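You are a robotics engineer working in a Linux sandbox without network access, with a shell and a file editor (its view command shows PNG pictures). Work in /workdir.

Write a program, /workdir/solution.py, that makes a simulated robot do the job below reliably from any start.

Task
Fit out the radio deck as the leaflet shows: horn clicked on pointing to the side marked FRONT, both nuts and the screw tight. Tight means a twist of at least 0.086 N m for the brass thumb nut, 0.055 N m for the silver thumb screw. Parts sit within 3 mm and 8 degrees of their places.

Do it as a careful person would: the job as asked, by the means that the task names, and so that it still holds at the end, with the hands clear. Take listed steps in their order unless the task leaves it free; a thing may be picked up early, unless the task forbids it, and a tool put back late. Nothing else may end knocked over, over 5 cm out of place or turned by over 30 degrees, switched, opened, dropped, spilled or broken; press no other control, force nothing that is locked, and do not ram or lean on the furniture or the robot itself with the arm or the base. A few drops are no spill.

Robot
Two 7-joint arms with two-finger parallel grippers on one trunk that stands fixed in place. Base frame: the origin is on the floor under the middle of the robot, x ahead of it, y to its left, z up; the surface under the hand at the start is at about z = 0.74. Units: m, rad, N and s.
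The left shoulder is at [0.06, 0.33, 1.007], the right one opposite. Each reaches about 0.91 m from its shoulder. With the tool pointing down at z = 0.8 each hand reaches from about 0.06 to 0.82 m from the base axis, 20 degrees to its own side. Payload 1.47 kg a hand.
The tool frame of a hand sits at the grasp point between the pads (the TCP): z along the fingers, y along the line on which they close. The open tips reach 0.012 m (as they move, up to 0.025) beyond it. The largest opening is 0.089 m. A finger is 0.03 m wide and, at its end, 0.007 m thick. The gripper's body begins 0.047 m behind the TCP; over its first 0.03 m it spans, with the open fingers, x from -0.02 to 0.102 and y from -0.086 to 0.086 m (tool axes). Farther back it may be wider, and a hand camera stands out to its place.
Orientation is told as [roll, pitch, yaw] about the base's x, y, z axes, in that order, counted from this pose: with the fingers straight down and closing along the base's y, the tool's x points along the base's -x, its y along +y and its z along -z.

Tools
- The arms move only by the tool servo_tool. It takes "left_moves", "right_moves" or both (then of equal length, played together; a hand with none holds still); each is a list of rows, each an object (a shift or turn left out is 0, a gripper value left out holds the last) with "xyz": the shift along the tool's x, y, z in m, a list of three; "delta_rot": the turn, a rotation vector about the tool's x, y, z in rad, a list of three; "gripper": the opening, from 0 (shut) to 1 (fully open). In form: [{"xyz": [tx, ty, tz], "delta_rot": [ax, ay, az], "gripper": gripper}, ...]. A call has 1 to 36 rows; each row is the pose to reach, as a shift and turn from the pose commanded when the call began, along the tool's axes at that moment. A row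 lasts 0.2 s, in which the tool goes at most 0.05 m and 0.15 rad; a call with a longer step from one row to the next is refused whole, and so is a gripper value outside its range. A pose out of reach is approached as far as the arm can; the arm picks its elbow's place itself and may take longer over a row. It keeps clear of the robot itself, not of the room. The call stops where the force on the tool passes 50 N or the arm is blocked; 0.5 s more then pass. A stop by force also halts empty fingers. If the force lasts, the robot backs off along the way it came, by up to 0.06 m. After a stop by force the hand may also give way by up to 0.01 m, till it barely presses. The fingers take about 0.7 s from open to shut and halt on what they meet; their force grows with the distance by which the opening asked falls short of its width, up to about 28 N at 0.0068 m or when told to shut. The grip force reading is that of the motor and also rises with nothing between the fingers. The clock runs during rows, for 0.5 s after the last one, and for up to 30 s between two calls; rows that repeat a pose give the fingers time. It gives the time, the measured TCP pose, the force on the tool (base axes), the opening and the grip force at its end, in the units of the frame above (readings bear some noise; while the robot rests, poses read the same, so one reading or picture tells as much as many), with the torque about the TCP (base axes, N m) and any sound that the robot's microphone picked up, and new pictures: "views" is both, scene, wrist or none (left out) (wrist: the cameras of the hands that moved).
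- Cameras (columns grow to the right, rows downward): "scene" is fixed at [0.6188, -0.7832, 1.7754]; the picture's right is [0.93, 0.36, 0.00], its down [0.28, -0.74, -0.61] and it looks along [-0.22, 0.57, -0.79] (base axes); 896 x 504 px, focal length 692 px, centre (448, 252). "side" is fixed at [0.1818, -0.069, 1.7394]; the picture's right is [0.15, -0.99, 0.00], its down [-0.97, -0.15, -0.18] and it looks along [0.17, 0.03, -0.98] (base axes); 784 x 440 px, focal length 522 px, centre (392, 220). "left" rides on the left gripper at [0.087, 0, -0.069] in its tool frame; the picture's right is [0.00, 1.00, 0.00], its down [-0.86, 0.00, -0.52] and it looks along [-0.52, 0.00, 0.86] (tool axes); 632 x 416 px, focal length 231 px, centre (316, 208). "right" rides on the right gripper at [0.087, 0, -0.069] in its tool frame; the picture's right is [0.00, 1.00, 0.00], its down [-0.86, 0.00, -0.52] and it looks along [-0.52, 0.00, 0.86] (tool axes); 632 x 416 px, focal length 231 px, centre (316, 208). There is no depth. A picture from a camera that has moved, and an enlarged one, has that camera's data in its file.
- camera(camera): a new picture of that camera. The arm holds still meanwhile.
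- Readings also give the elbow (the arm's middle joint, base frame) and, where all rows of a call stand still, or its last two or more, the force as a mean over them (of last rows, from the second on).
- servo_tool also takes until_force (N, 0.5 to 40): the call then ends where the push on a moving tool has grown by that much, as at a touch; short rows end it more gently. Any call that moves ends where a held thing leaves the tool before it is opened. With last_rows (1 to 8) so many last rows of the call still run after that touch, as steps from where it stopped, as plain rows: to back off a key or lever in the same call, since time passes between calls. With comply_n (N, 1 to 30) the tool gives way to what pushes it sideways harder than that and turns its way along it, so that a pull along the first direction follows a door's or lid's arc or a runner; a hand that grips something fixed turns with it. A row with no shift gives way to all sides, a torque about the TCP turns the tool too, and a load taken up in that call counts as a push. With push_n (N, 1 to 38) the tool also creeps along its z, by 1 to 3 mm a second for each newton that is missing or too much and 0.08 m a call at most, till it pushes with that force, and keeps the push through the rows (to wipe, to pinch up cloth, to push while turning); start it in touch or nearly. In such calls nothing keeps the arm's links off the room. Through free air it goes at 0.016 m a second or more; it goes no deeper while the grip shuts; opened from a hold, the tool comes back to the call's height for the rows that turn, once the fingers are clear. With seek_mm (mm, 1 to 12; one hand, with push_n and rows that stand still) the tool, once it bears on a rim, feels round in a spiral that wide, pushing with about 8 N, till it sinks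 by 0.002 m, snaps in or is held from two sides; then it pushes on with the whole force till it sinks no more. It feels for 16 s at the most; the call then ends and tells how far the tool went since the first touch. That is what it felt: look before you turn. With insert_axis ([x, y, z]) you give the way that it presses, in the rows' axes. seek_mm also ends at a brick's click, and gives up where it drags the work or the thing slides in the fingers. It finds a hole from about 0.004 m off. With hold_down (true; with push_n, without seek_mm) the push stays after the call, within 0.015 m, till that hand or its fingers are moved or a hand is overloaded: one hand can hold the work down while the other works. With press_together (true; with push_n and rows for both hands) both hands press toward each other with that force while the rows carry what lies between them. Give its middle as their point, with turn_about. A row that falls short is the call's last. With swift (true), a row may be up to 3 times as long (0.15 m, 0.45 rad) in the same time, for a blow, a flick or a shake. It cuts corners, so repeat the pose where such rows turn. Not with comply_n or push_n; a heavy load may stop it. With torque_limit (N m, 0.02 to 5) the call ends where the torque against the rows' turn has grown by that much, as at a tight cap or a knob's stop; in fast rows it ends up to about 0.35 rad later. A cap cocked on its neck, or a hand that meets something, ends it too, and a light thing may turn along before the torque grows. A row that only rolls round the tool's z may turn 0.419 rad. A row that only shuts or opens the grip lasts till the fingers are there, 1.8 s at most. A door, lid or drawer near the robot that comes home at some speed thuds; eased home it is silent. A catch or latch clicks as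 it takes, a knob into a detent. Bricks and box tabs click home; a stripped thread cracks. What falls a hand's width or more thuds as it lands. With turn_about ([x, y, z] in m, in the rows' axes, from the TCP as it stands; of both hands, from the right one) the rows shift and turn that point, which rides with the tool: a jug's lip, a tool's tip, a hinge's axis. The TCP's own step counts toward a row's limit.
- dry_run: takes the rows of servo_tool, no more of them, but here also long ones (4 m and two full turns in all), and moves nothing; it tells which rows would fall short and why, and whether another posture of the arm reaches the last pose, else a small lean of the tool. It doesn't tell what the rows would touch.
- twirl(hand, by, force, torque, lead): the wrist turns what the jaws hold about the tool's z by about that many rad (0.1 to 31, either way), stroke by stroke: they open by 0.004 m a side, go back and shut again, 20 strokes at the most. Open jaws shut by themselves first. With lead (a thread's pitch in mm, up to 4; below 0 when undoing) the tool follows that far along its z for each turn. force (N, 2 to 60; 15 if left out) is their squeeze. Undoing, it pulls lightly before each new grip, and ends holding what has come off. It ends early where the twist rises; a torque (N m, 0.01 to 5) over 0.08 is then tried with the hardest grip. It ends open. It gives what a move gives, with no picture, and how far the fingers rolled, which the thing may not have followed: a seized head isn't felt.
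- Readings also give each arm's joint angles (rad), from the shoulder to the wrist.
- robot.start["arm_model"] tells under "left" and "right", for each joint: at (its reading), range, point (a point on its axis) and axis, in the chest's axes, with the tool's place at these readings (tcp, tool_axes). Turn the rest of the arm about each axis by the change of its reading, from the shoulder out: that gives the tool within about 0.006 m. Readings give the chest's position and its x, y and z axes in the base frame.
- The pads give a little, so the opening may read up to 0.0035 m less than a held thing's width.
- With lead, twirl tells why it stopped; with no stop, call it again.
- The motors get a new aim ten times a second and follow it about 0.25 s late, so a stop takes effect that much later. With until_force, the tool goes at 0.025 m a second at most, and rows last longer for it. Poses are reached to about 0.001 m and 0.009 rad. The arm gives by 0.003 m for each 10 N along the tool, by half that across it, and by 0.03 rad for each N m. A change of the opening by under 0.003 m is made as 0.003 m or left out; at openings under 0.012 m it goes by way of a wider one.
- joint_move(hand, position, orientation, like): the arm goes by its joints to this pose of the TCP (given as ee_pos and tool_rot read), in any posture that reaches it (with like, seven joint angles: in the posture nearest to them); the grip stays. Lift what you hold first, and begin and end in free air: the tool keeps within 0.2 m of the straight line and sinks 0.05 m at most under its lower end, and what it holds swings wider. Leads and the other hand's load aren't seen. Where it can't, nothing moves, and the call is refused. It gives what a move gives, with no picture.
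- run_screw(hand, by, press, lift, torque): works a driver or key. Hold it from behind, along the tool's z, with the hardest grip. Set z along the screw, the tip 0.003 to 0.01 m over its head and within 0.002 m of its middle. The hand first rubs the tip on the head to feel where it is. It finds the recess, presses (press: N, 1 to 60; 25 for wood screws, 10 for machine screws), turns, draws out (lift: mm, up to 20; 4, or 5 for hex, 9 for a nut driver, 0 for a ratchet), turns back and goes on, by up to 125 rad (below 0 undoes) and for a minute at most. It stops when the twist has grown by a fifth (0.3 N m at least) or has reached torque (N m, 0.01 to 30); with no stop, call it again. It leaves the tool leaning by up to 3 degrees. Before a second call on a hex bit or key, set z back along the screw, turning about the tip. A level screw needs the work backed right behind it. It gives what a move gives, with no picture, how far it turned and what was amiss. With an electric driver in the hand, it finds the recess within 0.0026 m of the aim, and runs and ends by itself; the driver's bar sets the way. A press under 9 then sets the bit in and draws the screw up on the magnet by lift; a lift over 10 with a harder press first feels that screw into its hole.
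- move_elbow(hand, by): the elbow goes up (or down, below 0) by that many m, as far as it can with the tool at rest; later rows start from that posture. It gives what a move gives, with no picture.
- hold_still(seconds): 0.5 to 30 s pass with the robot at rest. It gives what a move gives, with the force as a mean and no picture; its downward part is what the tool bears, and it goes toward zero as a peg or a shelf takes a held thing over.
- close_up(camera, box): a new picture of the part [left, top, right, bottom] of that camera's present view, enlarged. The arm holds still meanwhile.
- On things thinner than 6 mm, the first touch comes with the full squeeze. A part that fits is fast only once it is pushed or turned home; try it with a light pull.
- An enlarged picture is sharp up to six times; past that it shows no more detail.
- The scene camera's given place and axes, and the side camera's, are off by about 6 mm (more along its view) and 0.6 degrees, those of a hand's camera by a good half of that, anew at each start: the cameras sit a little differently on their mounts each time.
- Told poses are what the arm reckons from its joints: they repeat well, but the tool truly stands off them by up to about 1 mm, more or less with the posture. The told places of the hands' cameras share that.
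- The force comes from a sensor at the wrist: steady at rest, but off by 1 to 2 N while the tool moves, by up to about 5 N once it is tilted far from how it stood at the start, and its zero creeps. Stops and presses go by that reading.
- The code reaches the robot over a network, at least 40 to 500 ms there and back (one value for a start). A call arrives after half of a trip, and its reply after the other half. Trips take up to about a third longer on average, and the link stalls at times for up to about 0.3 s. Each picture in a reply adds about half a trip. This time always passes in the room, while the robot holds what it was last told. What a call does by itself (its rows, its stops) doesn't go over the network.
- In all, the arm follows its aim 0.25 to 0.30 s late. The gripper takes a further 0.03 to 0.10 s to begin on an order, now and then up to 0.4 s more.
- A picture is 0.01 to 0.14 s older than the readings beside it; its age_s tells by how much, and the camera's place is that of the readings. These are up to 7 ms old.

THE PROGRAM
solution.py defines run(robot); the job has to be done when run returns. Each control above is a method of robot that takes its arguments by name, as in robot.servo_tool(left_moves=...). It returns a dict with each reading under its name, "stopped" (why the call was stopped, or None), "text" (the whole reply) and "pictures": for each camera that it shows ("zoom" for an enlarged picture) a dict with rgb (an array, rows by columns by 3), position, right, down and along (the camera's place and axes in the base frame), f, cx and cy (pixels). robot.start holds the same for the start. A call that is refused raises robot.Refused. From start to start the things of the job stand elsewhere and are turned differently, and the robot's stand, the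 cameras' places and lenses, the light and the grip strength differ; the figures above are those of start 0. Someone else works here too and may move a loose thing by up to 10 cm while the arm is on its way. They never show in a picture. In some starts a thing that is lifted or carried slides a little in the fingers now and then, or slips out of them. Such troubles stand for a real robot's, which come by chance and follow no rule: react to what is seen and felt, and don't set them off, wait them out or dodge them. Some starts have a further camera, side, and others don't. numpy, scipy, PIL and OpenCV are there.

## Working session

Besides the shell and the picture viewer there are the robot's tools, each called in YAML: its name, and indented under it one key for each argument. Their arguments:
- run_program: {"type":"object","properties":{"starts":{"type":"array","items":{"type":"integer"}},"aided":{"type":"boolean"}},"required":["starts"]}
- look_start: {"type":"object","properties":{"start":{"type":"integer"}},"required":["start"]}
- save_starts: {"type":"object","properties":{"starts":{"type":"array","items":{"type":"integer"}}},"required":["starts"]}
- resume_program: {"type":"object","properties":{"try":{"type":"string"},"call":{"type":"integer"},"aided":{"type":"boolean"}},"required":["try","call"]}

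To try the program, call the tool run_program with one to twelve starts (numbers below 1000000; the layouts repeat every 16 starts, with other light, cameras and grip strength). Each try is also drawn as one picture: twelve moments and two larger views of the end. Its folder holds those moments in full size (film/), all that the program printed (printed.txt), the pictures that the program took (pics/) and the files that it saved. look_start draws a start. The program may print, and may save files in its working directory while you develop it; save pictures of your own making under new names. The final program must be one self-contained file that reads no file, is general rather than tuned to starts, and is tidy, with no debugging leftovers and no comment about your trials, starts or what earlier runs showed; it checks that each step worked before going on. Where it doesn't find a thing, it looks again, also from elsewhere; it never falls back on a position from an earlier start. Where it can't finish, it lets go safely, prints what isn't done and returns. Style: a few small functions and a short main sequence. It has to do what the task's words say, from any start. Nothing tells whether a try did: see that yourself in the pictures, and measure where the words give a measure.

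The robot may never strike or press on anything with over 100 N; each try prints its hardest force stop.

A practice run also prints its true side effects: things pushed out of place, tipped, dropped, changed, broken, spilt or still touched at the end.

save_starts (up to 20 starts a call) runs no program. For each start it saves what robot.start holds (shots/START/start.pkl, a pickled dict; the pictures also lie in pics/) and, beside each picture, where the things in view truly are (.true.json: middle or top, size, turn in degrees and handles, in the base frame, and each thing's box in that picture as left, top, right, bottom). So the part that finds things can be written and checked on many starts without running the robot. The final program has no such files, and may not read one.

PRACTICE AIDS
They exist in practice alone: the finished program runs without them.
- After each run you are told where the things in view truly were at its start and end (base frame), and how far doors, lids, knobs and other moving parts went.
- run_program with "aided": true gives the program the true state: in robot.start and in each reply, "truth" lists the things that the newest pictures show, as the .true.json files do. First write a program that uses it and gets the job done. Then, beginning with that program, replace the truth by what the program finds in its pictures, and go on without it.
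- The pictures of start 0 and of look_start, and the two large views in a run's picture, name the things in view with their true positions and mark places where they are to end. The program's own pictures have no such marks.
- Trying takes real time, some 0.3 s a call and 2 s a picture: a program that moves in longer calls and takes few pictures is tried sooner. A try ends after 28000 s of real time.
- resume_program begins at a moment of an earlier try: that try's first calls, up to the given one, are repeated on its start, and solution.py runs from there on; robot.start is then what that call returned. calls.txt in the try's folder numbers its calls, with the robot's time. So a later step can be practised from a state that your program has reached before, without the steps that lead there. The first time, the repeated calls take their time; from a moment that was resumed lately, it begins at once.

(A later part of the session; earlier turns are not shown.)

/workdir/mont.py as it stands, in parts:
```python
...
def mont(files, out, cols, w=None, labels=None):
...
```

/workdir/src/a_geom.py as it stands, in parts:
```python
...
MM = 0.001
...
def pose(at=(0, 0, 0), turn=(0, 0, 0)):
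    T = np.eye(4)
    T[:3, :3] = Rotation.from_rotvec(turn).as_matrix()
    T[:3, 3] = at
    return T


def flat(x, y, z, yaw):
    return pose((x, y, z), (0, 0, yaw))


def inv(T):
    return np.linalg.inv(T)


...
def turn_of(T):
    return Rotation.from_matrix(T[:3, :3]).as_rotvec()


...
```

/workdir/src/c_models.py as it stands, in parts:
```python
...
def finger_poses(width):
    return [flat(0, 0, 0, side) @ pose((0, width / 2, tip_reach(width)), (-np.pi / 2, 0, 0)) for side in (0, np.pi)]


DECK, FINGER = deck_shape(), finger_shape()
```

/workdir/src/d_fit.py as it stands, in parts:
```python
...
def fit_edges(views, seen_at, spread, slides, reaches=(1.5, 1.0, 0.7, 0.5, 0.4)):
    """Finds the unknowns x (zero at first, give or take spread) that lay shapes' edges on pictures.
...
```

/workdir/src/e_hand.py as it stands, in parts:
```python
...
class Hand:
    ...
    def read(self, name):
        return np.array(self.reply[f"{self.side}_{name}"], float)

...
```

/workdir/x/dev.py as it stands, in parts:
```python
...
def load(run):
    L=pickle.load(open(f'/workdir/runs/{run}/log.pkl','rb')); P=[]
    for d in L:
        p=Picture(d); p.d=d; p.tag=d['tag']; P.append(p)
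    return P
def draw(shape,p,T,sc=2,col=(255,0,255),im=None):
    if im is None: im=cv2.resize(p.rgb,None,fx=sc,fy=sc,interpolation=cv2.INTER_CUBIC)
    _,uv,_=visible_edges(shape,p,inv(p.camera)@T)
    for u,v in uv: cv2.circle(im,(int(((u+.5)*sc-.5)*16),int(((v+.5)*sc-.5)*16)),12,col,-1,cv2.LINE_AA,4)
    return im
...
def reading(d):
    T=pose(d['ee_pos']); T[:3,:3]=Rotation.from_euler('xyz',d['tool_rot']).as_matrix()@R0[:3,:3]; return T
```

```bash
cd /workdir && cat x/devlog.py x/e2.py x/dev.py x/m.py mont.py
```

```text
import pickle as _pk, atexit as _ae
np.set_printoptions(precision=4,suppress=True,linewidth=200)
LOG=[]
_pi=Picture.__init__
def _pinit(self,data): _pi(self,data); self.data=data
Picture.__init__=_pinit
_hp=Hand.picture
def _hpic(self,point=None,radius=None,tag=None):
    import sys
    p=_hp(self,point,radius)
    d=dict(p.data); d.update(tag=tag or sys._getframe(1).f_code.co_name,hand=self.side,ee_pos=self.read('ee_pos'),tool_rot=self.read('tool_rot'),grip_width=self.width,joints=self.read('joint angles'),fix=self.fix.copy(),mount=self.mount.copy(),deck=self.deck,truth=getattr(self.robot,'truth',None))
    p.ix=len(LOG); LOG.append(d); return p
Hand.picture=_hpic
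class Spy:
    def __init__(s,r): s._r=r; s.start=r.start; s.Refused=r.Refused; s.truth=r.start.get('truth'); s.n=0
    def __getattr__(s,k):
        f=getattr(s._r,k)
        def g(**kw):
            r=f(**kw); s.n+=1
            if 'truth' in r: s.truth=r['truth']
            return r
        return g
def dump(): _pk.dump(LOG,open('log.pkl','wb'))
def state(h,t=''):
    print(t,'t',h.reply['time'],'p',h.read('ee_pos'),'rot',h.read('tool_rot'),'F',h.read('force'),'T',h.read('ft_torque'),'w',h.width,h.read('grip_force'),'q',h.read('joint angles').round(2),'roll',round(h.present_roll(),2),h.reply['stopped'] or '')
def run(robot):
    robot=Spy(robot)
    th=robot.truth if isinstance(robot.truth,list) else robot.truth['things']
    cl=[t for t in th if 'clamp' in t['name']][0]['centre']
    D=flat(cl[0]-.045,cl[1]-.216,.75,-np.pi/2)
    H=[Hand(robot,s) for s in ('left','right')]
    def go(h,T,**kw):
        h.follow(h.leg(h.tool,T,h.present_roll()),**kw); state(h)
    def park(h): go(h,h.rolled(np.array([.28,.58*h.sign,.98]),-UP,-2.2*h.sign))
    for h in H:
        h.call('move_elbow',by=0.3); state(h,'elbow'); print(h.read('elbow'))
    park(H[1])
    for h in H:
        at=apply(D,(-.17*h.sign,-.06,.22))
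        go(h,pose(at)@flat(0,0,0,np.pi/2*h.sign*0+np.pi)@DOWN if False else pose(at)@flat(0,0,0,h.sign*.6)@DOWN,opening=FULL_OPENING)
        h.picture(tag='full')
        h.picture(apply(D,(-.17*h.sign,-.04,0)),.17,tag='survey')
        h.picture(apply(h.tool,(0,0,0)),.04,tag='fingers')
        at=apply(D,(-.048,0,.11)); d=at-h.shoulder; d[2]=0
        at=at-unit(d)*max(0,norm(d)-.66)
        for r in (-2.3,-.8,.8,2.3):
            go(h,h.rolled(at,-UP,r*h.sign),opening=.06)
            h.picture(apply(D,(-.048,0,.04)),.05,tag='cal')
        if robot.start['left_ee_pos'][0]==0.4504 and h.sign>0:
            T=h.tool.copy()
            for d in ([.0003,0,0],[.0003,0,0],[-.0005,0,0],[0,.0005,0],[0,-.001,0],[0,0,-.01],[0,0,-.01],[0,0,.02]):
                T=shifted(h.tool,d); h.straight(T); h.picture(tag='step'); print('step',d,(h.tool[:3,3]-T[:3,3])*1000,turn_of(h.tool@inv(T)))
        park(h)
    dump()
import pickle,sys,glob
sys.path.insert(0,'/workdir')
for f in ('a_geom','b_shape','d_fit'): exec(open(f'/workdir/src/{f}.py').read())
from mont import mont
from PIL import Image
np.set_printoptions(precision=4,suppress=True,linewidth=200)
def load(run):
    L=pickle.load(open(f'/workdir/runs/{run}/log.pkl','rb')); P=[]
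    for d in L:
        p=Picture(d); p.d=d; p.tag=d['tag']; P.append(p)
    return P
def draw(shape,p,T,sc=2,col=(255,0,255),im=None):
    if im is None: im=cv2.resize(p.rgb,None,fx=sc,fy=sc,interpolation=cv2.INTER_CUBIC)
    _,uv,_=visible_edges(shape,p,inv(p.camera)@T)
    for u,v in uv: cv2.circle(im,(int(((u+.5)*sc-.5)*16),int(((v+.5)*sc-.5)*16)),12,col,-1,cv2.LINE_AA,4)
    return im
def rect(p,T,xr,yr,z,res):
    X,Y=np.meshgrid(np.arange(xr[0],xr[1],res),np.arange(yr[1],yr[0],-res))
    return sample(p.rgb,p.project(apply(T,np.stack([X,Y,0*X+z],-1)*MM)))
def tri(ps,uvs,T):
    A=np.zeros((3,3));b=np.zeros(3)
    for p,uv in zip(ps,uvs):
        C=inv(T)@p.camera; d=unit(C[:3,:3]@np.r_[(np.array(uv)-p.centre)/p.f,1]); M=np.eye(3)-np.outer(d,d); A+=M;b+=M@C[:3,3]
    return np.linalg.solve(A,b)/MM
def pfit(fn,par,P,T0,reaches,free=(2,2,2,.02,.02,.05),fixed=(),mount=None,view=(0.1,0.0003),psig=3.,ptw=None):
    """parametric fit: dims + object pose + (optional) mount + small per-view slack. units mm / rad"""
    keys=[k for k in par if k not in fixed]; nk=len(keys)
    sp=np.r_[[psig]*nk,np.array(free)+1e-9,([3]*3+[.01]*3) if mount is not None else [1e-9]*6,([view[0]]*3+[view[1]]*3)*len(P)]
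    x=np.zeros(len(sp)); base=[p.camera.copy() for p in P]
    pp=lambda v: pose(v[:3]*MM,v[3:])
    def shp(x): return fn(**{**par,**{k:par[k]+x[i] for i,k in enumerate(keys)}})
    def cam(x,k): return base[k]@pp(x[nk+6:nk+12])@pp(x[nk+12+6*k:nk+18+6*k])
    def seen(x,k): return inv(cam(x,k))@T0@pp(x[nk:nk+6])
    for reach in reaches:
        S=shp(x); eps=1e-5; I=np.eye(len(x)); SN=[shp(x+eps*I[i]) for i in range(nk)]
        Js=[];ms=[];ws=[]
        for k,p in enumerate(P):
            p.camera=cam(x,k); sn=seen(x,k); eye=inv(sn)[:3,3]
            pts,uv,nr=visible_edges(S,p,sn)
            if len(pts)<5: continue
            allp=S.edges(eye)[0]
            from scipy.spatial import cKDTree
            ix=cKDTree(allp).query(pts)[1]
            sc=p.f*MM/np.median(apply(sn,pts)[:,2])
            off,con=nearest_edges(p,uv,nr,max(1.5,reach*sc))
            J=np.zeros((len(pts),len(x)))
            for i in range(nk):
                q=SN[i].edges(eye)[0]
                if len(q)!=len(allp): continue
                J[:,i]=((p.pixels(apply(sn,q[ix]))-uv)*nr).sum(1)/eps/sc
            for i in list(range(nk,nk+12))+list(range(nk+12+6*k,nk+18+6*k)):
                J[:,i]=((p.pixels(apply(seen(x+eps*I[i],k),pts))-uv)*nr).sum(1)/eps/sc
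            Js.append(J);ms.append(off/sc);ws.append(con**2/(con**2+9)*min(1,sc/4)**2)
        J,m,w0=np.vstack(Js),np.concatenate(ms),np.concatenate(ws); dx=0*x
        for _ in range(6):
            w=w0/(1+((m-J@dx)/(0.3*reach))**2)/max(.6,reach)**2
            H=(J.T*w)@J+np.diag(sp**-2); dx=np.linalg.solve(H,(J.T*w)@m-x/sp**2)
        x=x+dx
    sd=np.sqrt(np.diag(np.linalg.inv(H)))
    for k,p in enumerate(P): p.camera=cam(x,k)
    out={**par,**{k:round(float(par[k]+x[i]),2) for i,k in enumerate(keys)}}
    print('med',np.median(abs(m-J@dx)).round(3),{k:(out[k],round(float(sd[i]),2)) for i,k in enumerate(keys)}); print('pose',x[nk:nk+6],'mount',x[nk+6:nk+12]); print('views',x[nk+12:].reshape(-1,6).std(0))
    return out,T0@pp(x[nk:nk+6]),pp(x[nk+6:nk+12])
exec(open('/workdir/src/c_models.py').read())
R0=pose((0,0,0),(0,np.pi,0))
def reading(d):
    T=pose(d['ee_pos']); T[:3,:3]=Rotation.from_euler('xyz',d['tool_rot']).as_matrix()@R0[:3,:3]; return T
import pickle,sys
sys.path.insert(0,'/workdir')
from mont import mont
from PIL import Image
L=pickle.load(open(sys.argv[1]+'/log.pkl','rb'))
ix=[i for i,p in enumerate(L) if p['tag'] in sys.argv[2].split(',')]
mont([Image.fromarray(L[i]['rgb']) for i in ix],sys.argv[3],int(sys.argv[4]),int(sys.argv[5]) if len(sys.argv)>5 else None,labels=[f"{i} {L[i]['tag']}" for i in ix])
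import sys
from PIL import Image, ImageDraw
def mont(files, out, cols, w=None, labels=None):
    ims=[Image.open(f).convert('RGB') if isinstance(f,str) else f for f in files]
    if w: ims=[i.resize((w,int(i.height*w/i.width)),Image.LANCZOS) for i in ims]
    W=max(i.width for i in ims);H=max(i.height for i in ims)
    rows=(len(ims)+cols-1)//cols
    o=Image.new('RGB',(W*cols,H*rows))
    for k,i in enumerate(ims):
        o.paste(i,((k%cols)*W,(k//cols)*H))
        t=labels[k] if labels else (files[k][-28:] if isinstance(files[k],str) else str(k))
        d=ImageDraw.Draw(o); d.rectangle([(k%cols)*W,(k//cols)*H,(k%cols)*W+6*len(t)+4,(k//cols)*H+12],fill=(0,0,0)); d.text(((k%cols)*W+2,(k//cols)*H),t,fill=(255,255,0))
    o.save(out)
if __name__=='__main__':
    mont(sys.argv[4:],sys.argv[1],int(sys.argv[2]),int(sys.argv[3]) or None)
```

```bash
cd /workdir && cat runs/006_start0/printed.txt | cut -c1-330 | head -60; python x/m.py runs/006_start0 full,survey,fingers,cal v/a.png 4 470; ls start0/pics pics
```

```text
elbow t 0.9 p [0.4505 0.1076 1.0143] rot [-0.002  0.     0.002] F [ 0.  -0.1  0. ] T [0.02 0.   0.  ] w 0.0887 0.0 q [ 0.47 -0.1   0.04  2.01  0.    1.23 -2.63] roll -2.62 
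[0.0811 0.317  1.3041]
elbow t 2.5 p [ 0.3955 -0.2403  1.0648] rot [0.    0.002 0.   ] F [ 0.1  0.  -0.1] T [-0.01  0.02  0.  ] w 0.0887 0.0 q [ 0.59 -0.47 -0.26  2.19 -0.12  1.41 -2.76] roll 2.88 
[-0.004  -0.3891  1.292 ]
 t 6.2 p [ 0.2796 -0.5808  0.9807] rot [ 0.002  0.003 -1.79 ] F [-0.1  0.   0. ] T [0.   0.   0.01] w 0.0887 0.0 q [-0.16 -0.58 -0.59  2.44 -0.33  1.22 -1.9 ] roll 2.2 
 t 8.3 p [0.3997 0.1196 0.9698] rot [0.    0.002 0.602] F [ 0.1 -0.1 -0.4] T [0.02 0.02 0.  ] w 0.0887 0.0 q [ 0.45 -0.23  0.1   2.28  0.03  1.1  -2.01] roll -1.99 
 t 10.8 p [ 0.4593 -0.0013  0.8591] rot [0.002 0.001 0.149] F [ 0.   0.  -0.1] T [0.   0.01 0.01] w 0.06 0.1 q [ 0.52  0.3   0.18  2.   -0.07  0.86 -2.25] roll -2.3 
 t 14.1 p [ 0.4604 -0.0015  0.8607] rot [0.    0.004 1.644] F [0. 0. 0.] T [ 0.   -0.01 -0.01] w 0.06 0.0 q [ 0.68  0.29  0.02  2.   -0.    0.85 -0.8 ] roll -0.8 
 t 17.6 p [ 0.4586 -0.0017  0.8595] rot [-0.002  0.002 -3.033] F [ 0.  -0.2  0. ] T [ 0.03  0.01 -0.01] w 0.06 0.0 q [ 0.9   0.3  -0.22  2.    0.08  0.86  0.74] roll 0.8 
 t 21.0 p [ 0.4586 -0.0023  0.8609] rot [-0.004 -0.002 -1.536] F [ 0.2 -0.1  0. ] T [0.01 0.03 0.  ] w 0.06 0.1 q [ 1.06  0.31 -0.39  2.    0.16  0.87  2.19] roll 2.3 
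step [0.0003, 0, 0] [-0.4744 -0.0022 -0.1038] [ 0.      0.0003 -0.0018]
step [0.0003, 0, 0] [1.0068 0.3881 0.0152] [-0.0002  0.0002  0.0003]
step [-0.0005, 0, 0] [-0.5663 -0.2862 -0.1196] [ 0.0002 -0.0001 -0.0009]
step [0, 0.0005, 0] [ 0.1283 -0.5056  0.008 ] [-0.0001  0.      0.0004]
step [0, -0.001, 0] [0.2355 0.0807 0.0254] [-0.0003 -0.0003  0.0002]
step [0, 0, -0.01] [-0.1994  0.6022 -0.5027] [0.     0.0004 0.0003]
step [0, 0, -0.01] [ 0.5581 -0.2675 -0.1421] [ 0.0005  0.0002 -0.0003]
step [0, 0, 0.02] [0.3646 0.3504 0.1643] [-0.0007 -0.0009  0.0001]
 t 40.6 p [0.2792 0.5798 0.9802] rot [-0.007  0.002  1.8  ] F [-0.1 -0.3  0.1] T [ 0.05 -0.02  0.  ] w 0.06 0.1 q [ 0.64 -1.25 -0.97  2.37 -0.91  1.72 -1.33] roll -2.2 
 t 43.7 p [ 0.4004 -0.2202  0.9698] rot [ 0.001 -0.002 -0.599] F [-0.3  0.3  0. ] T [-0.05 -0.05 -0.01] w 0.0887 0.1 q [ 0.48 -0.39 -0.15  2.41 -0.06  1.11 -2.17] roll 2.23 
 t 47.1 p [ 0.4598 -0.0025  0.8606] rot [-0.005  0.004 -0.157] F [ 0.1 -0.1 -0.3] T [0.01 0.02 0.01] w 0.06 0.1 q [ 0.66  0.28  0.02  2.   -0.01  0.86 -2.29] roll 2.3 
 t 51.2 p [ 0.46   -0.001   0.8593] rot [ 0.     0.    -1.649] F [ 0.   0.  -0.2] T [0.01 0.01 0.  ] w 0.06 0.0 q [ 0.8   0.29 -0.12  2.    0.05  0.86 -0.84] roll 0.8 
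 t 54.8 p [ 0.4599 -0.0007  0.8598] rot [-0.003 -0.002  3.025] F [ 0.  -0.1  0.1] T [ 0.01  0.   -0.01] w 0.06 0.0 q [ 1.02  0.3  -0.35  2.    0.14  0.86  0.7 ] roll -0.8 
 t 58.1 p [ 0.4617 -0.001   0.8606] rot [-0.002  0.     1.525] F [ 0.  -0.1  0. ] T [ 0.03  0.   -0.01] w 0.06 0.1 q [ 1.23  0.34 -0.59  1.99  0.24  0.87  2.13] roll -2.3 
 t 70.1 p [ 0.2821 -0.5797  0.981 ] rot [ 0.004  0.002 -1.789] F [ 0.2 -0.3 -0.3] T [ 0.06  0.04 -0.01] w 0.06 0.0 q [ 0.72 -1.34 -0.96  2.35 -0.96  1.8  -1.28] roll 2.2 
pics:

start0/pics:
000_left.json
000_left.png
000_right.json
000_right.png
000_scene.json
000_scene.png
000_side.json
000_side.png
```

View /workdir/v/a.png

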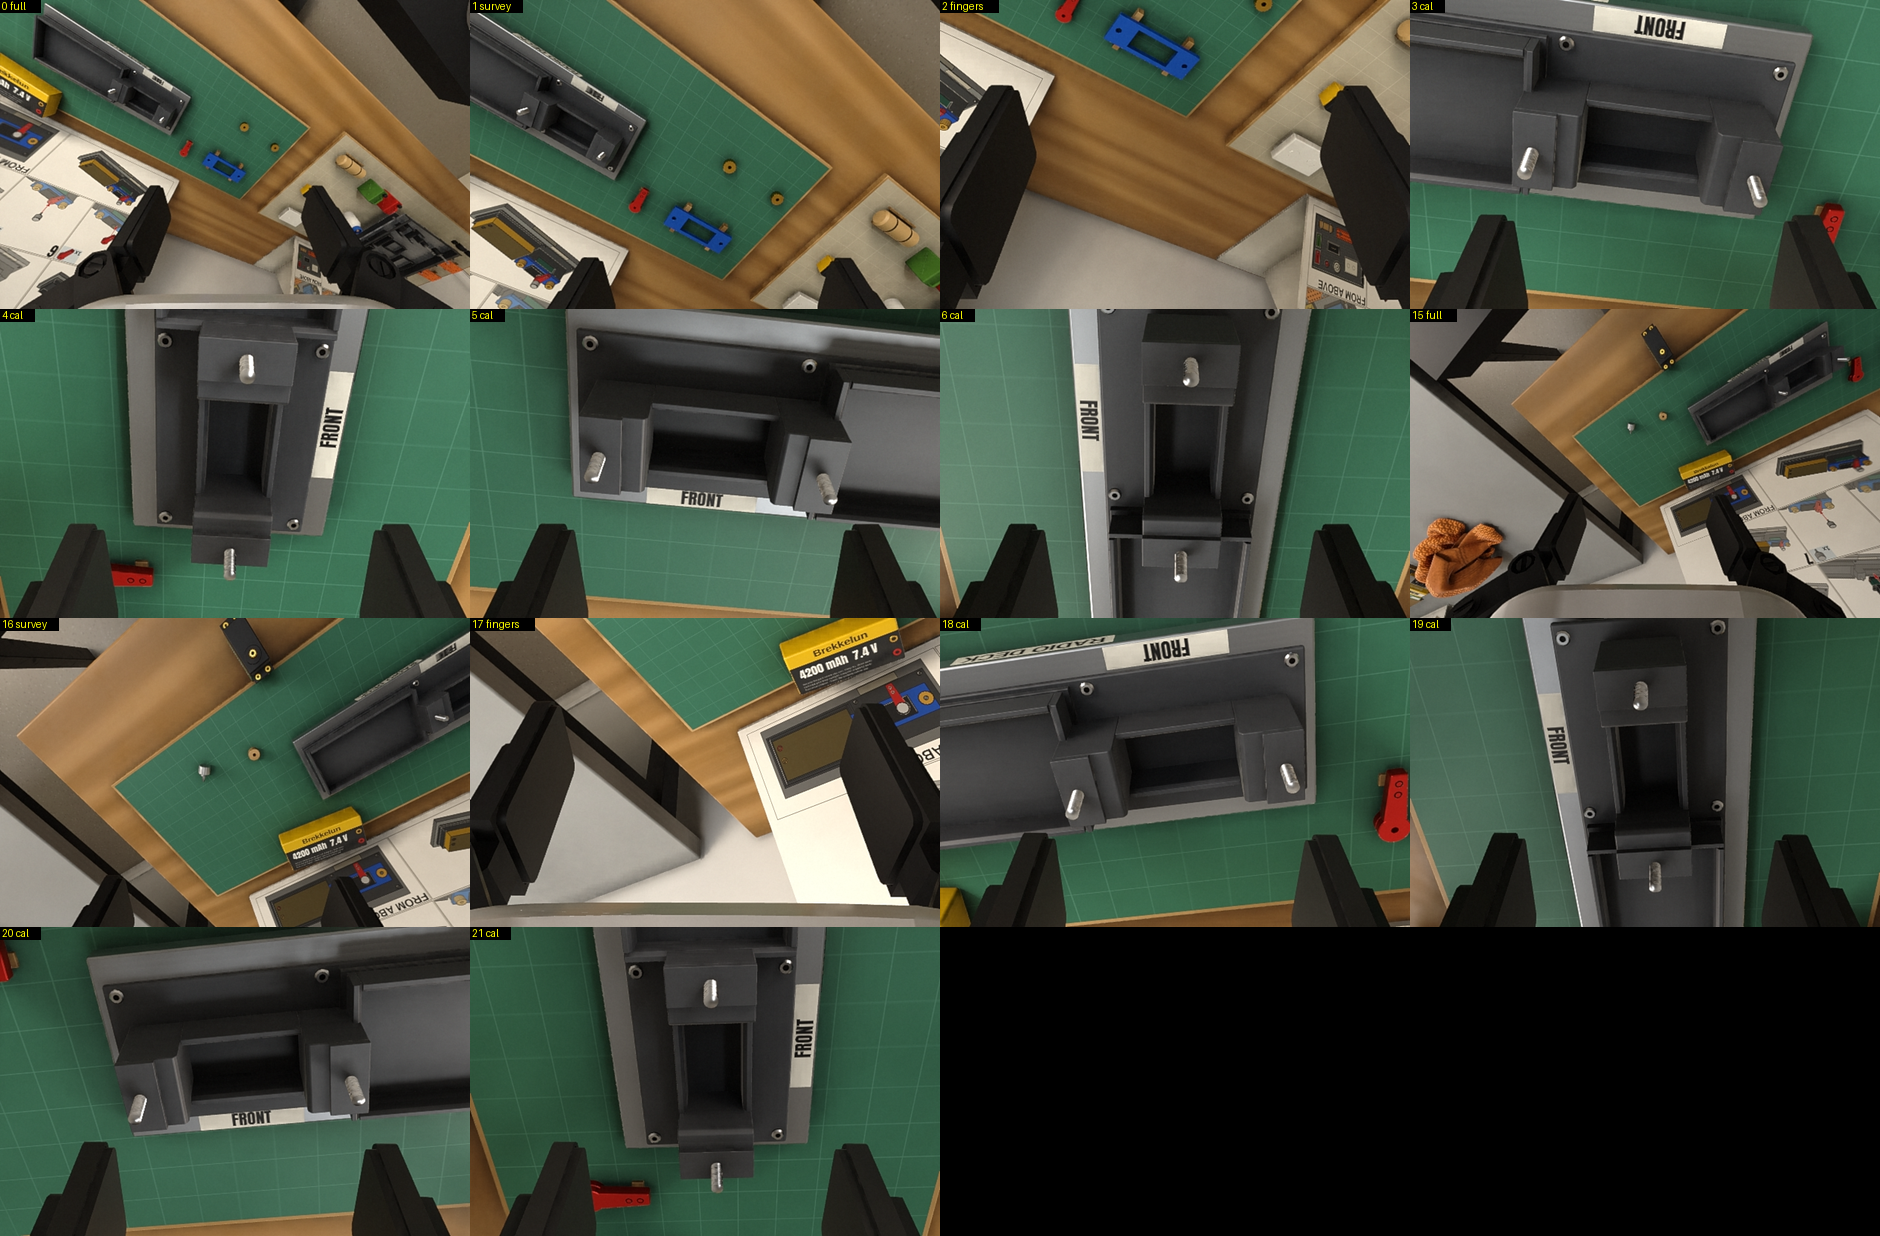

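View /workdir/start0/pics/000_scene.png

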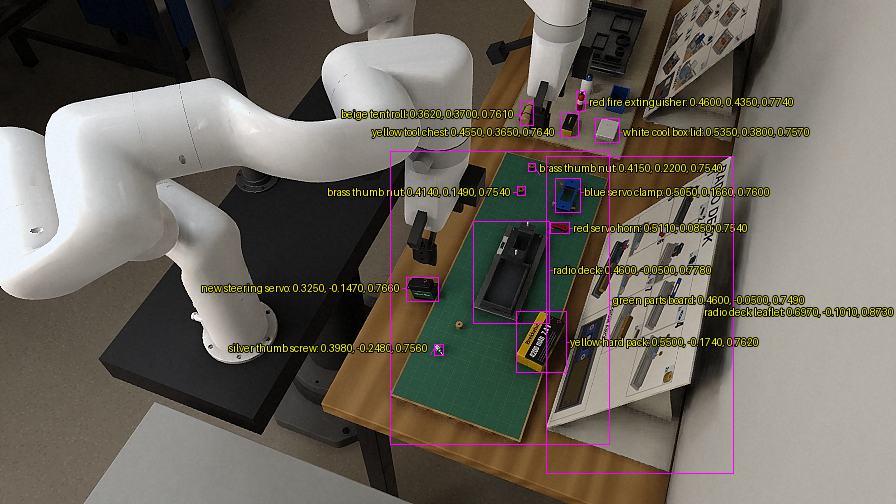

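```bash
cd /workdir && python - <<'E'
import json,glob,numpy as np
f=glob.glob('shots/0/pics/*scene*.true.json')[0]
t=json.load(open(f)); th=t if isinstance(t,list) else t['things']
print(json.dumps([x for x in th if any(k in x['name'] for k in('horn','screw','new steer'))])[:1500])
for s in range(16):
    seen={}
    for f in sorted(glob.glob(f'shots/{s}/pics/*.true.json')):
        t=json.load(open(f)); th=t if isinstance(t,list) else t['things']
        for x in th:
            c=x.get('centre') or x.get('top')
            seen[(x['name'],tuple(c))]=x
    D=[c for (n,c) in seen if n=='radio deck'][0]
    out=[]
    for key in ('new steer','pack','horn','nut','screw'):
        for (n,c),x in seen.items():
            if key in n: out.append(f"{key[:5]}({(c[0]-D[0])*1e3:.0f},{(c[1]-D[1])*1e3:.0f},{(c[2]-.74)*1e3:.0f}|{','.join('%.0f'%a for a in np.ravel(x.get('turn_deg',x.get('turn',[0]))))})")
    print(s,D[:2],' '.join(out))
E
```

```text
[{"name": "new steering servo", "centre": [0.325, -0.147, 0.766], "size": [0.055, 0.02, 0.044], "yaw": -177.0, "tilt": 15, "foot_top_z": [0.738, 0.795], "box": [406, 277, 438, 301]}, {"name": "red servo horn", "centre": [0.511, 0.085, 0.754], "size": [0.014, 0.036, 0.008], "yaw": -90.0, "tilt": 0, "foot_top_z": [0.75, 0.758], "box": [550, 222, 569, 233]}, {"name": "silver thumb screw", "centre": [0.398, -0.248, 0.756], "size": [0.012, 0.012, 0.019], "yaw": 48.0, "tilt": 90, "foot_top_z": [0.749, 0.763], "box": [434, 344, 443, 355]}]
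0 (0.46, -0.05) new s(-135,-97,26|0) pack(90,-124,22|0) horn(51,135,14|0) nut(-45,270,14|0) nut(-46,199,14|0) screw(-62,-198,16|0)
1 (0.51, -0.1) new s(-141,239,22|0) pack(32,-297,22|0) horn(28,138,14|0) nut(-74,322,4|0) nut(-45,215,14|0) screw(-50,-140,21|0)
2 (0.61, -0.05) new s(98,54,32|0) pack(-134,-21,19|0) horn(51,135,14|0) nut(-45,270,14|0) nut(-45,215,14|0) screw(-29,-184,16|0)
3 (0.41, -0.05) new s(96,11,32|0) pack(-139,-121,19|0) horn(51,135,14|0) nut(-43,245,14|0) nut(-45,215,14|0) screw(-58,-122,16|0)Traceback (most recent call last):
  File "<stdin>", line 12, in <module>
IndexError: list index out of range
```

```bash
cd /workdir && cat > x/tab.py <<'E'
import json,glob,numpy as np
DX={0:(.46,-.05),1:(.51,-.1),2:(.61,-.05),3:(.41,-.05),4:(.71,.05),5:(.46,-.05),6:(.41,-.05),7:(.41,-.1),8:(.41,-.05),9:(.71,.05),10:(.51,-.05),11:(.46,-.1),12:(.41,-.05),13:(.46,-.1),14:(.41,-.05),15:(.51,-.05)}
def things(s):
    seen={}
    for f in sorted(glob.glob(f'/workdir/shots/{s}/pics/*.true.json')):
        t=json.load(open(f)); th=t if isinstance(t,list) else t['things']
        for x in th:
            c=x.get('centre') or x.get('top')
            seen[(x['name'],tuple(c))]=x
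    return seen
if __name__=='__main__':
  for s in range(16):
    seen=things(s); D=DX[s]; out=[]
    for key in ('new steer','hard pack','servo horn','nut','thumb screw'):
        for (n,c),x in seen.items():
            if key in n: out.append(f"{key.split()[-1]}({(c[0]-D[0])*1e3:.0f},{(c[1]-D[1])*1e3:.0f},{(c[2]-.74)*1e3:.0f}|{x['yaw']:.0f},{x['tilt']})")
    print(s,D[:2],' '.join(out))
E
python x/tab.py; python mont.py v/a.png 4 480 $(for s in 1 2 3 4 5 6 7 8 9 10 11 12 13 14 15; do ls shots/$s/pics/*scene.png; done)
```

```text
0 (0.46, -0.05) steer(-135,-97,26|-177,15) pack(90,-124,22|82,0) horn(51,135,14|-90,0) nut(-45,270,14|-90,0) nut(-46,199,14|91,0) screw(-62,-198,16|48,90)
1 (0.51, -0.1) steer(-141,239,22|7,0) pack(32,-297,22|30,0) horn(28,138,14|135,0) nut(-74,322,4|-149,0) nut(-45,215,14|-90,0) screw(-50,-140,21|-90,0)
2 (0.61, -0.05) steer(98,54,32|113,0) pack(-134,-21,19|23,8) horn(51,135,14|-90,0) nut(-45,270,14|-90,0) nut(-45,215,14|-90,0) screw(-29,-184,16|-23,90)
3 (0.41, -0.05) steer(96,11,32|-99,0) pack(-139,-121,19|-179,8) horn(51,135,14|-90,0) nut(-43,245,14|96,0) nut(-45,215,14|-90,0) screw(-58,-122,16|151,90)
4 (0.71, 0.05) steer(87,-121,32|39,0) pack(-24,-267,22|0,0) horn(51,135,14|-90,0) nut(-45,270,14|-90,0) nut(-37,160,14|0,0) screw(-38,-171,16|114,90)
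5 (0.46, -0.05) steer(49,298,32|154,0) pack(-91,-224,22|-52,0) horn(38,139,15|133,19) nut(-161,293,4|130,0) nut(-45,215,14|-90,0) screw(-50,-140,21|-90,0)
6 (0.41, -0.05) steer(-104,-151,32|-167,0) pack(-144,5,18|-112,8) horn(32,134,14|66,0) nut(-152,289,4|131,0) nut(-45,215,14|-90,0) screw(-61,-209,16|-91,90)
7 (0.41, -0.1) steer(-159,-26,22|131,0) pack(-17,-295,22|150,0) horn(51,135,14|-90,0) nut(-45,270,14|-90,0) nut(-45,215,14|-90,0) screw(-65,-145,16|-169,90)
8 (0.41, -0.05) steer(-92,91,32|149,0) pack(-140,-154,18|-122,8) horn(51,135,14|-90,0) nut(-39,297,14|-56,0) nut(-45,215,14|-90,0) screw(-61,-47,16|-66,90)
9 (0.71, 0.05) steer(-106,10,32|170,0) pack(30,-251,22|136,0) horn(51,135,14|-90,0) nut(-45,270,14|-90,0) nut(-64,194,14|170,0) screw(-50,-140,21|-90,0)
10 (0.51, -0.05) steer(-155,258,22|-77,0) pack(65,-303,22|158,14) horn(31,139,14|-18,6) nut(-34,253,14|-147,0) nut(-47,173,14|114,0) screw(-33,-125,16|-17,90)
11 (0.46, -0.1) steer(-124,-157,28|-155,19) pack(-35,-290,22|-6,0) horn(48,152,14|-81,5) nut(-47,279,14|14,0) nut(-27,218,14|-18,0) screw(-40,-165,16|-126,90)
12 (0.41, -0.05) steer(70,287,32|-178,0) pack(-89,-238,22|171,0) horn(19,132,14|162,5) nut(-143,291,4|-77,0) nut(-45,215,14|-90,0) screw(-24,-174,16|46,90)
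13 (0.46, -0.1) steer(-158,178,22|98,0) pack(-28,-247,22|-88,0) horn(51,135,14|-90,0) nut(-58,270,14|1,0) nut(-53,156,14|-166,0) screw(-71,-76,16|140,90)
14 (0.41, -0.05) steer(-161,232,22|-173,0) pack(-114,-56,22|83,20) horn(35,134,14|154,0) nut(-33,277,14|-63,0) nut(-34,150,14|164,0) screw(-50,-161,16|121,90)
15 (0.51, -0.05) steer(-161,-134,22|-126,0) pack(53,-226,22|-69,0) horn(20,138,14|-124,5) nut(-51,285,14|-100,0) nut(-45,215,14|-90,0) screw(-63,-80,16|-10,90)
```

View /workdir/v/a.png

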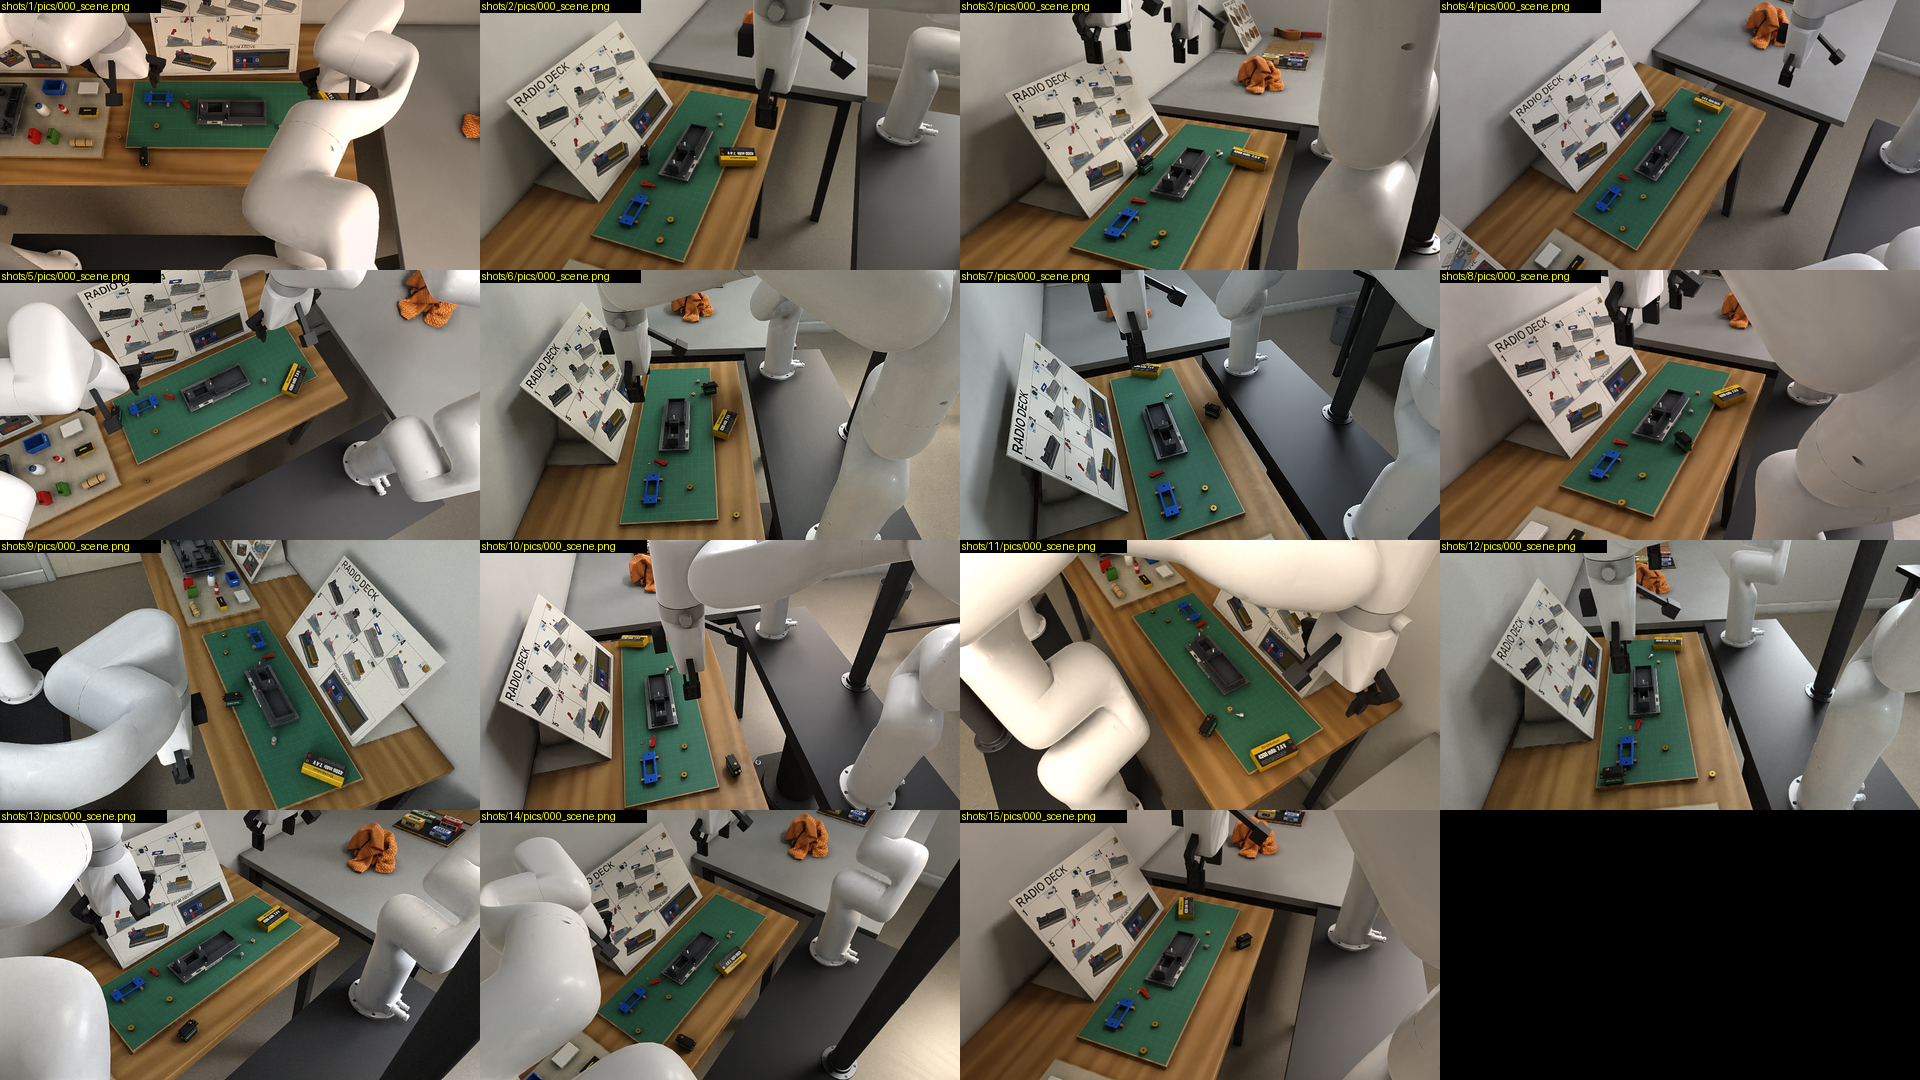

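```bash
cd /workdir && cat > x/c6.py <<'E'
exec(open('x/dev.py').read())
import time
P=load('006_start0')
D0=flat(.463,-.046,.75,-np.pi/2+.01)
ims=[]
for side in('left','right'):
    Q=[p for p in P if p.d['hand']==side]
    Ms=[inv(reading(p.d))@p.told for p in Q]
    M=pose(np.mean([m[:3,3] for m in Ms],0),np.mean([turn_of(m) for m in Ms],0)); print(side,M[:3,3],turn_of(M),np.std([m[:3,3] for m in Ms],0))
    C=[p for p in Q if p.tag=='cal']; Fp=[p for p in Q if p.tag=='fingers']+C[:1]
    fv=[(p,F) for p in Fp for F in finger_poses(p.d['grip_width'])]
    t=time.time()
    x,sh=fit_edges([(FINGER,p) for p,F in fv],lambda x:[inv(M@pose(x[:3],x[3:]))@F for p,F in fv],[.004]*3+[.008]*3,[8,3])
    print('fingers',x*1e3,sh,time.time()-t)
    def seen(x,fing=True):
        fix=pose(x[:3],x[3:6]); D=D0@pose(x[6:9],x[9:12])
        return [inv(p.told@fix)@D for p in C]+[inv(M@fix)@pose(x[12:15],x[15:])@F for p,F in fv]
    for p in C: p.screens=[(FINGER,p.told@inv(M)@T,3*MM) for T in finger_poses(p.d['grip_width'])]
    import copy
    fv=[(copy.copy(p),F) for p,F in fv]
    for p,F in fv:p.screens=[]
    for sl,nm in(([.0005]*3+[.002]*3,'tight'),([.003]*3+[.01]*3,'loose')):
        t=time.time()
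        x,sh=fit_edges([(DECK,p) for p in C]+[(FINGER,p) for p,F in fv],seen,[.004]*3+[.008]*3+[.01,.01,.003,.002,.002,.03]+sl,[10,5,2.5])
        print(nm,'fix',x[:6]*1e3,'deck',(D0@pose(x[6:9],x[9:12]))[:3,3],x[9:12],'slack',x[12:]*1e3,sh,time.time()-t)
    fix=pose(x[:3],x[3:6]);D=D0@pose(x[6:9],x[9:12])
    for p in C:
        p.camera=p.told@fix
        y,s=fit_edges([(DECK,p)],lambda y:[inv(p.camera)@D@pose(y[:3],y[3:])],[.001]*3+[.002]*3,[]);print('   ',y*1e3,s)
    for p in Fp:
        p.camera=p.told@fix; p.screens=[]; im=None
        for F in finger_poses(p.d['grip_width']): im=draw(FINGER,p,p.told@inv(M)@pose(x[12:15],x[15:])@F,im=im)
        ims.append(Image.fromarray(im))
mont(ims,'v/a.png',2,900)
E
python x/c6.py
```

```text
left [ 0.0865  0.0003 -0.0689] [-0.4257 -0.4264  1.5296] [0.0005 0.0005 0.0002]
fingers [-0.7793  1.9285  0.8103  2.7761 -1.5632 -1.3683] 0.9479768786127167 0.11527729034423828
tight fix [-0.9105  2.1542  0.653   5.2738  1.6843 -0.0934] deck [ 0.4614 -0.0503  0.7507] [ 0.0007 -0.0002 -0.0099] slack [ 0.0558  0.1851 -0.0168 -0.8543 -0.1992  0.3225] 0.7683767228177641 0.5934441089630127
loose fix [-0.692   2.2329  0.485   5.1678  0.3194  2.6153] deck [ 0.4612 -0.0503  0.7509] [ 0.0007 -0.0002 -0.013 ] slack [ 0.0687  0.1472 -0.2229 -3.35   -2.6433  2.6429] 0.771778671261727 0.38423585891723633
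    [-0.2371  0.2194 -0.2131  0.9137  0.5954 -0.0131] 0.8371541501976285
    [ 0.2789 -0.0361  0.4291 -0.5279 -0.7295  0.4883] 0.8292181069958847
    [ 0.0477  0.1292  0.1117  1.3802 -0.9683 -0.3457] 0.759607522485691
    [-0.0586 -0.0951  0.0678  1.6285  0.2924  0.5042] 0.7620605069501226
right [ 0.0867 -0.0005 -0.0703] [-0.4261 -0.4255  1.53  ] [0.0006 0.0006 0.0002]
fingers [-1.051  -0.1022 -8.3845  3.7128  1.6331 -7.5344] 0.9867424242424242 0.12277507781982422
tight fix [-1.0777 -0.6035 -8.0463 -1.1899  1.4013 -7.3982] deck [ 0.4592 -0.051   0.7504] [ 0.0012 -0.0001 -0.011 ] slack [-0.1091 -0.054   0.0933 -0.1204 -0.3764  0.4318] 0.6154421387175173 0.6343748569488525
loose fix [-1.0186 -0.3841 -6.3004  2.857   0.3298 -4.2583] deck [ 0.4591 -0.0513  0.749 ] [-0.0006  0.0008 -0.0134] slack [-0.9113 -0.2223  1.881  -0.1529 -4.7279  4.4612] 0.5882022471910112 0.4197838306427002
    [-0.1976  0.9562 -1.4388  0.0461  0.423  -1.1895] 0.8187221396731055
    [ 0.6043 -0.1822 -0.9713 -0.0592  0.4837 -1.7807] 0.7466666666666667
    [-0.4166 -0.8836 -0.922   1.6934 -0.3042 -1.1781] 0.7861685214626392
    [-0.8104  0.0159 -0.712   1.0645 -1.37   -1.2179] 0.8136456211812627
```

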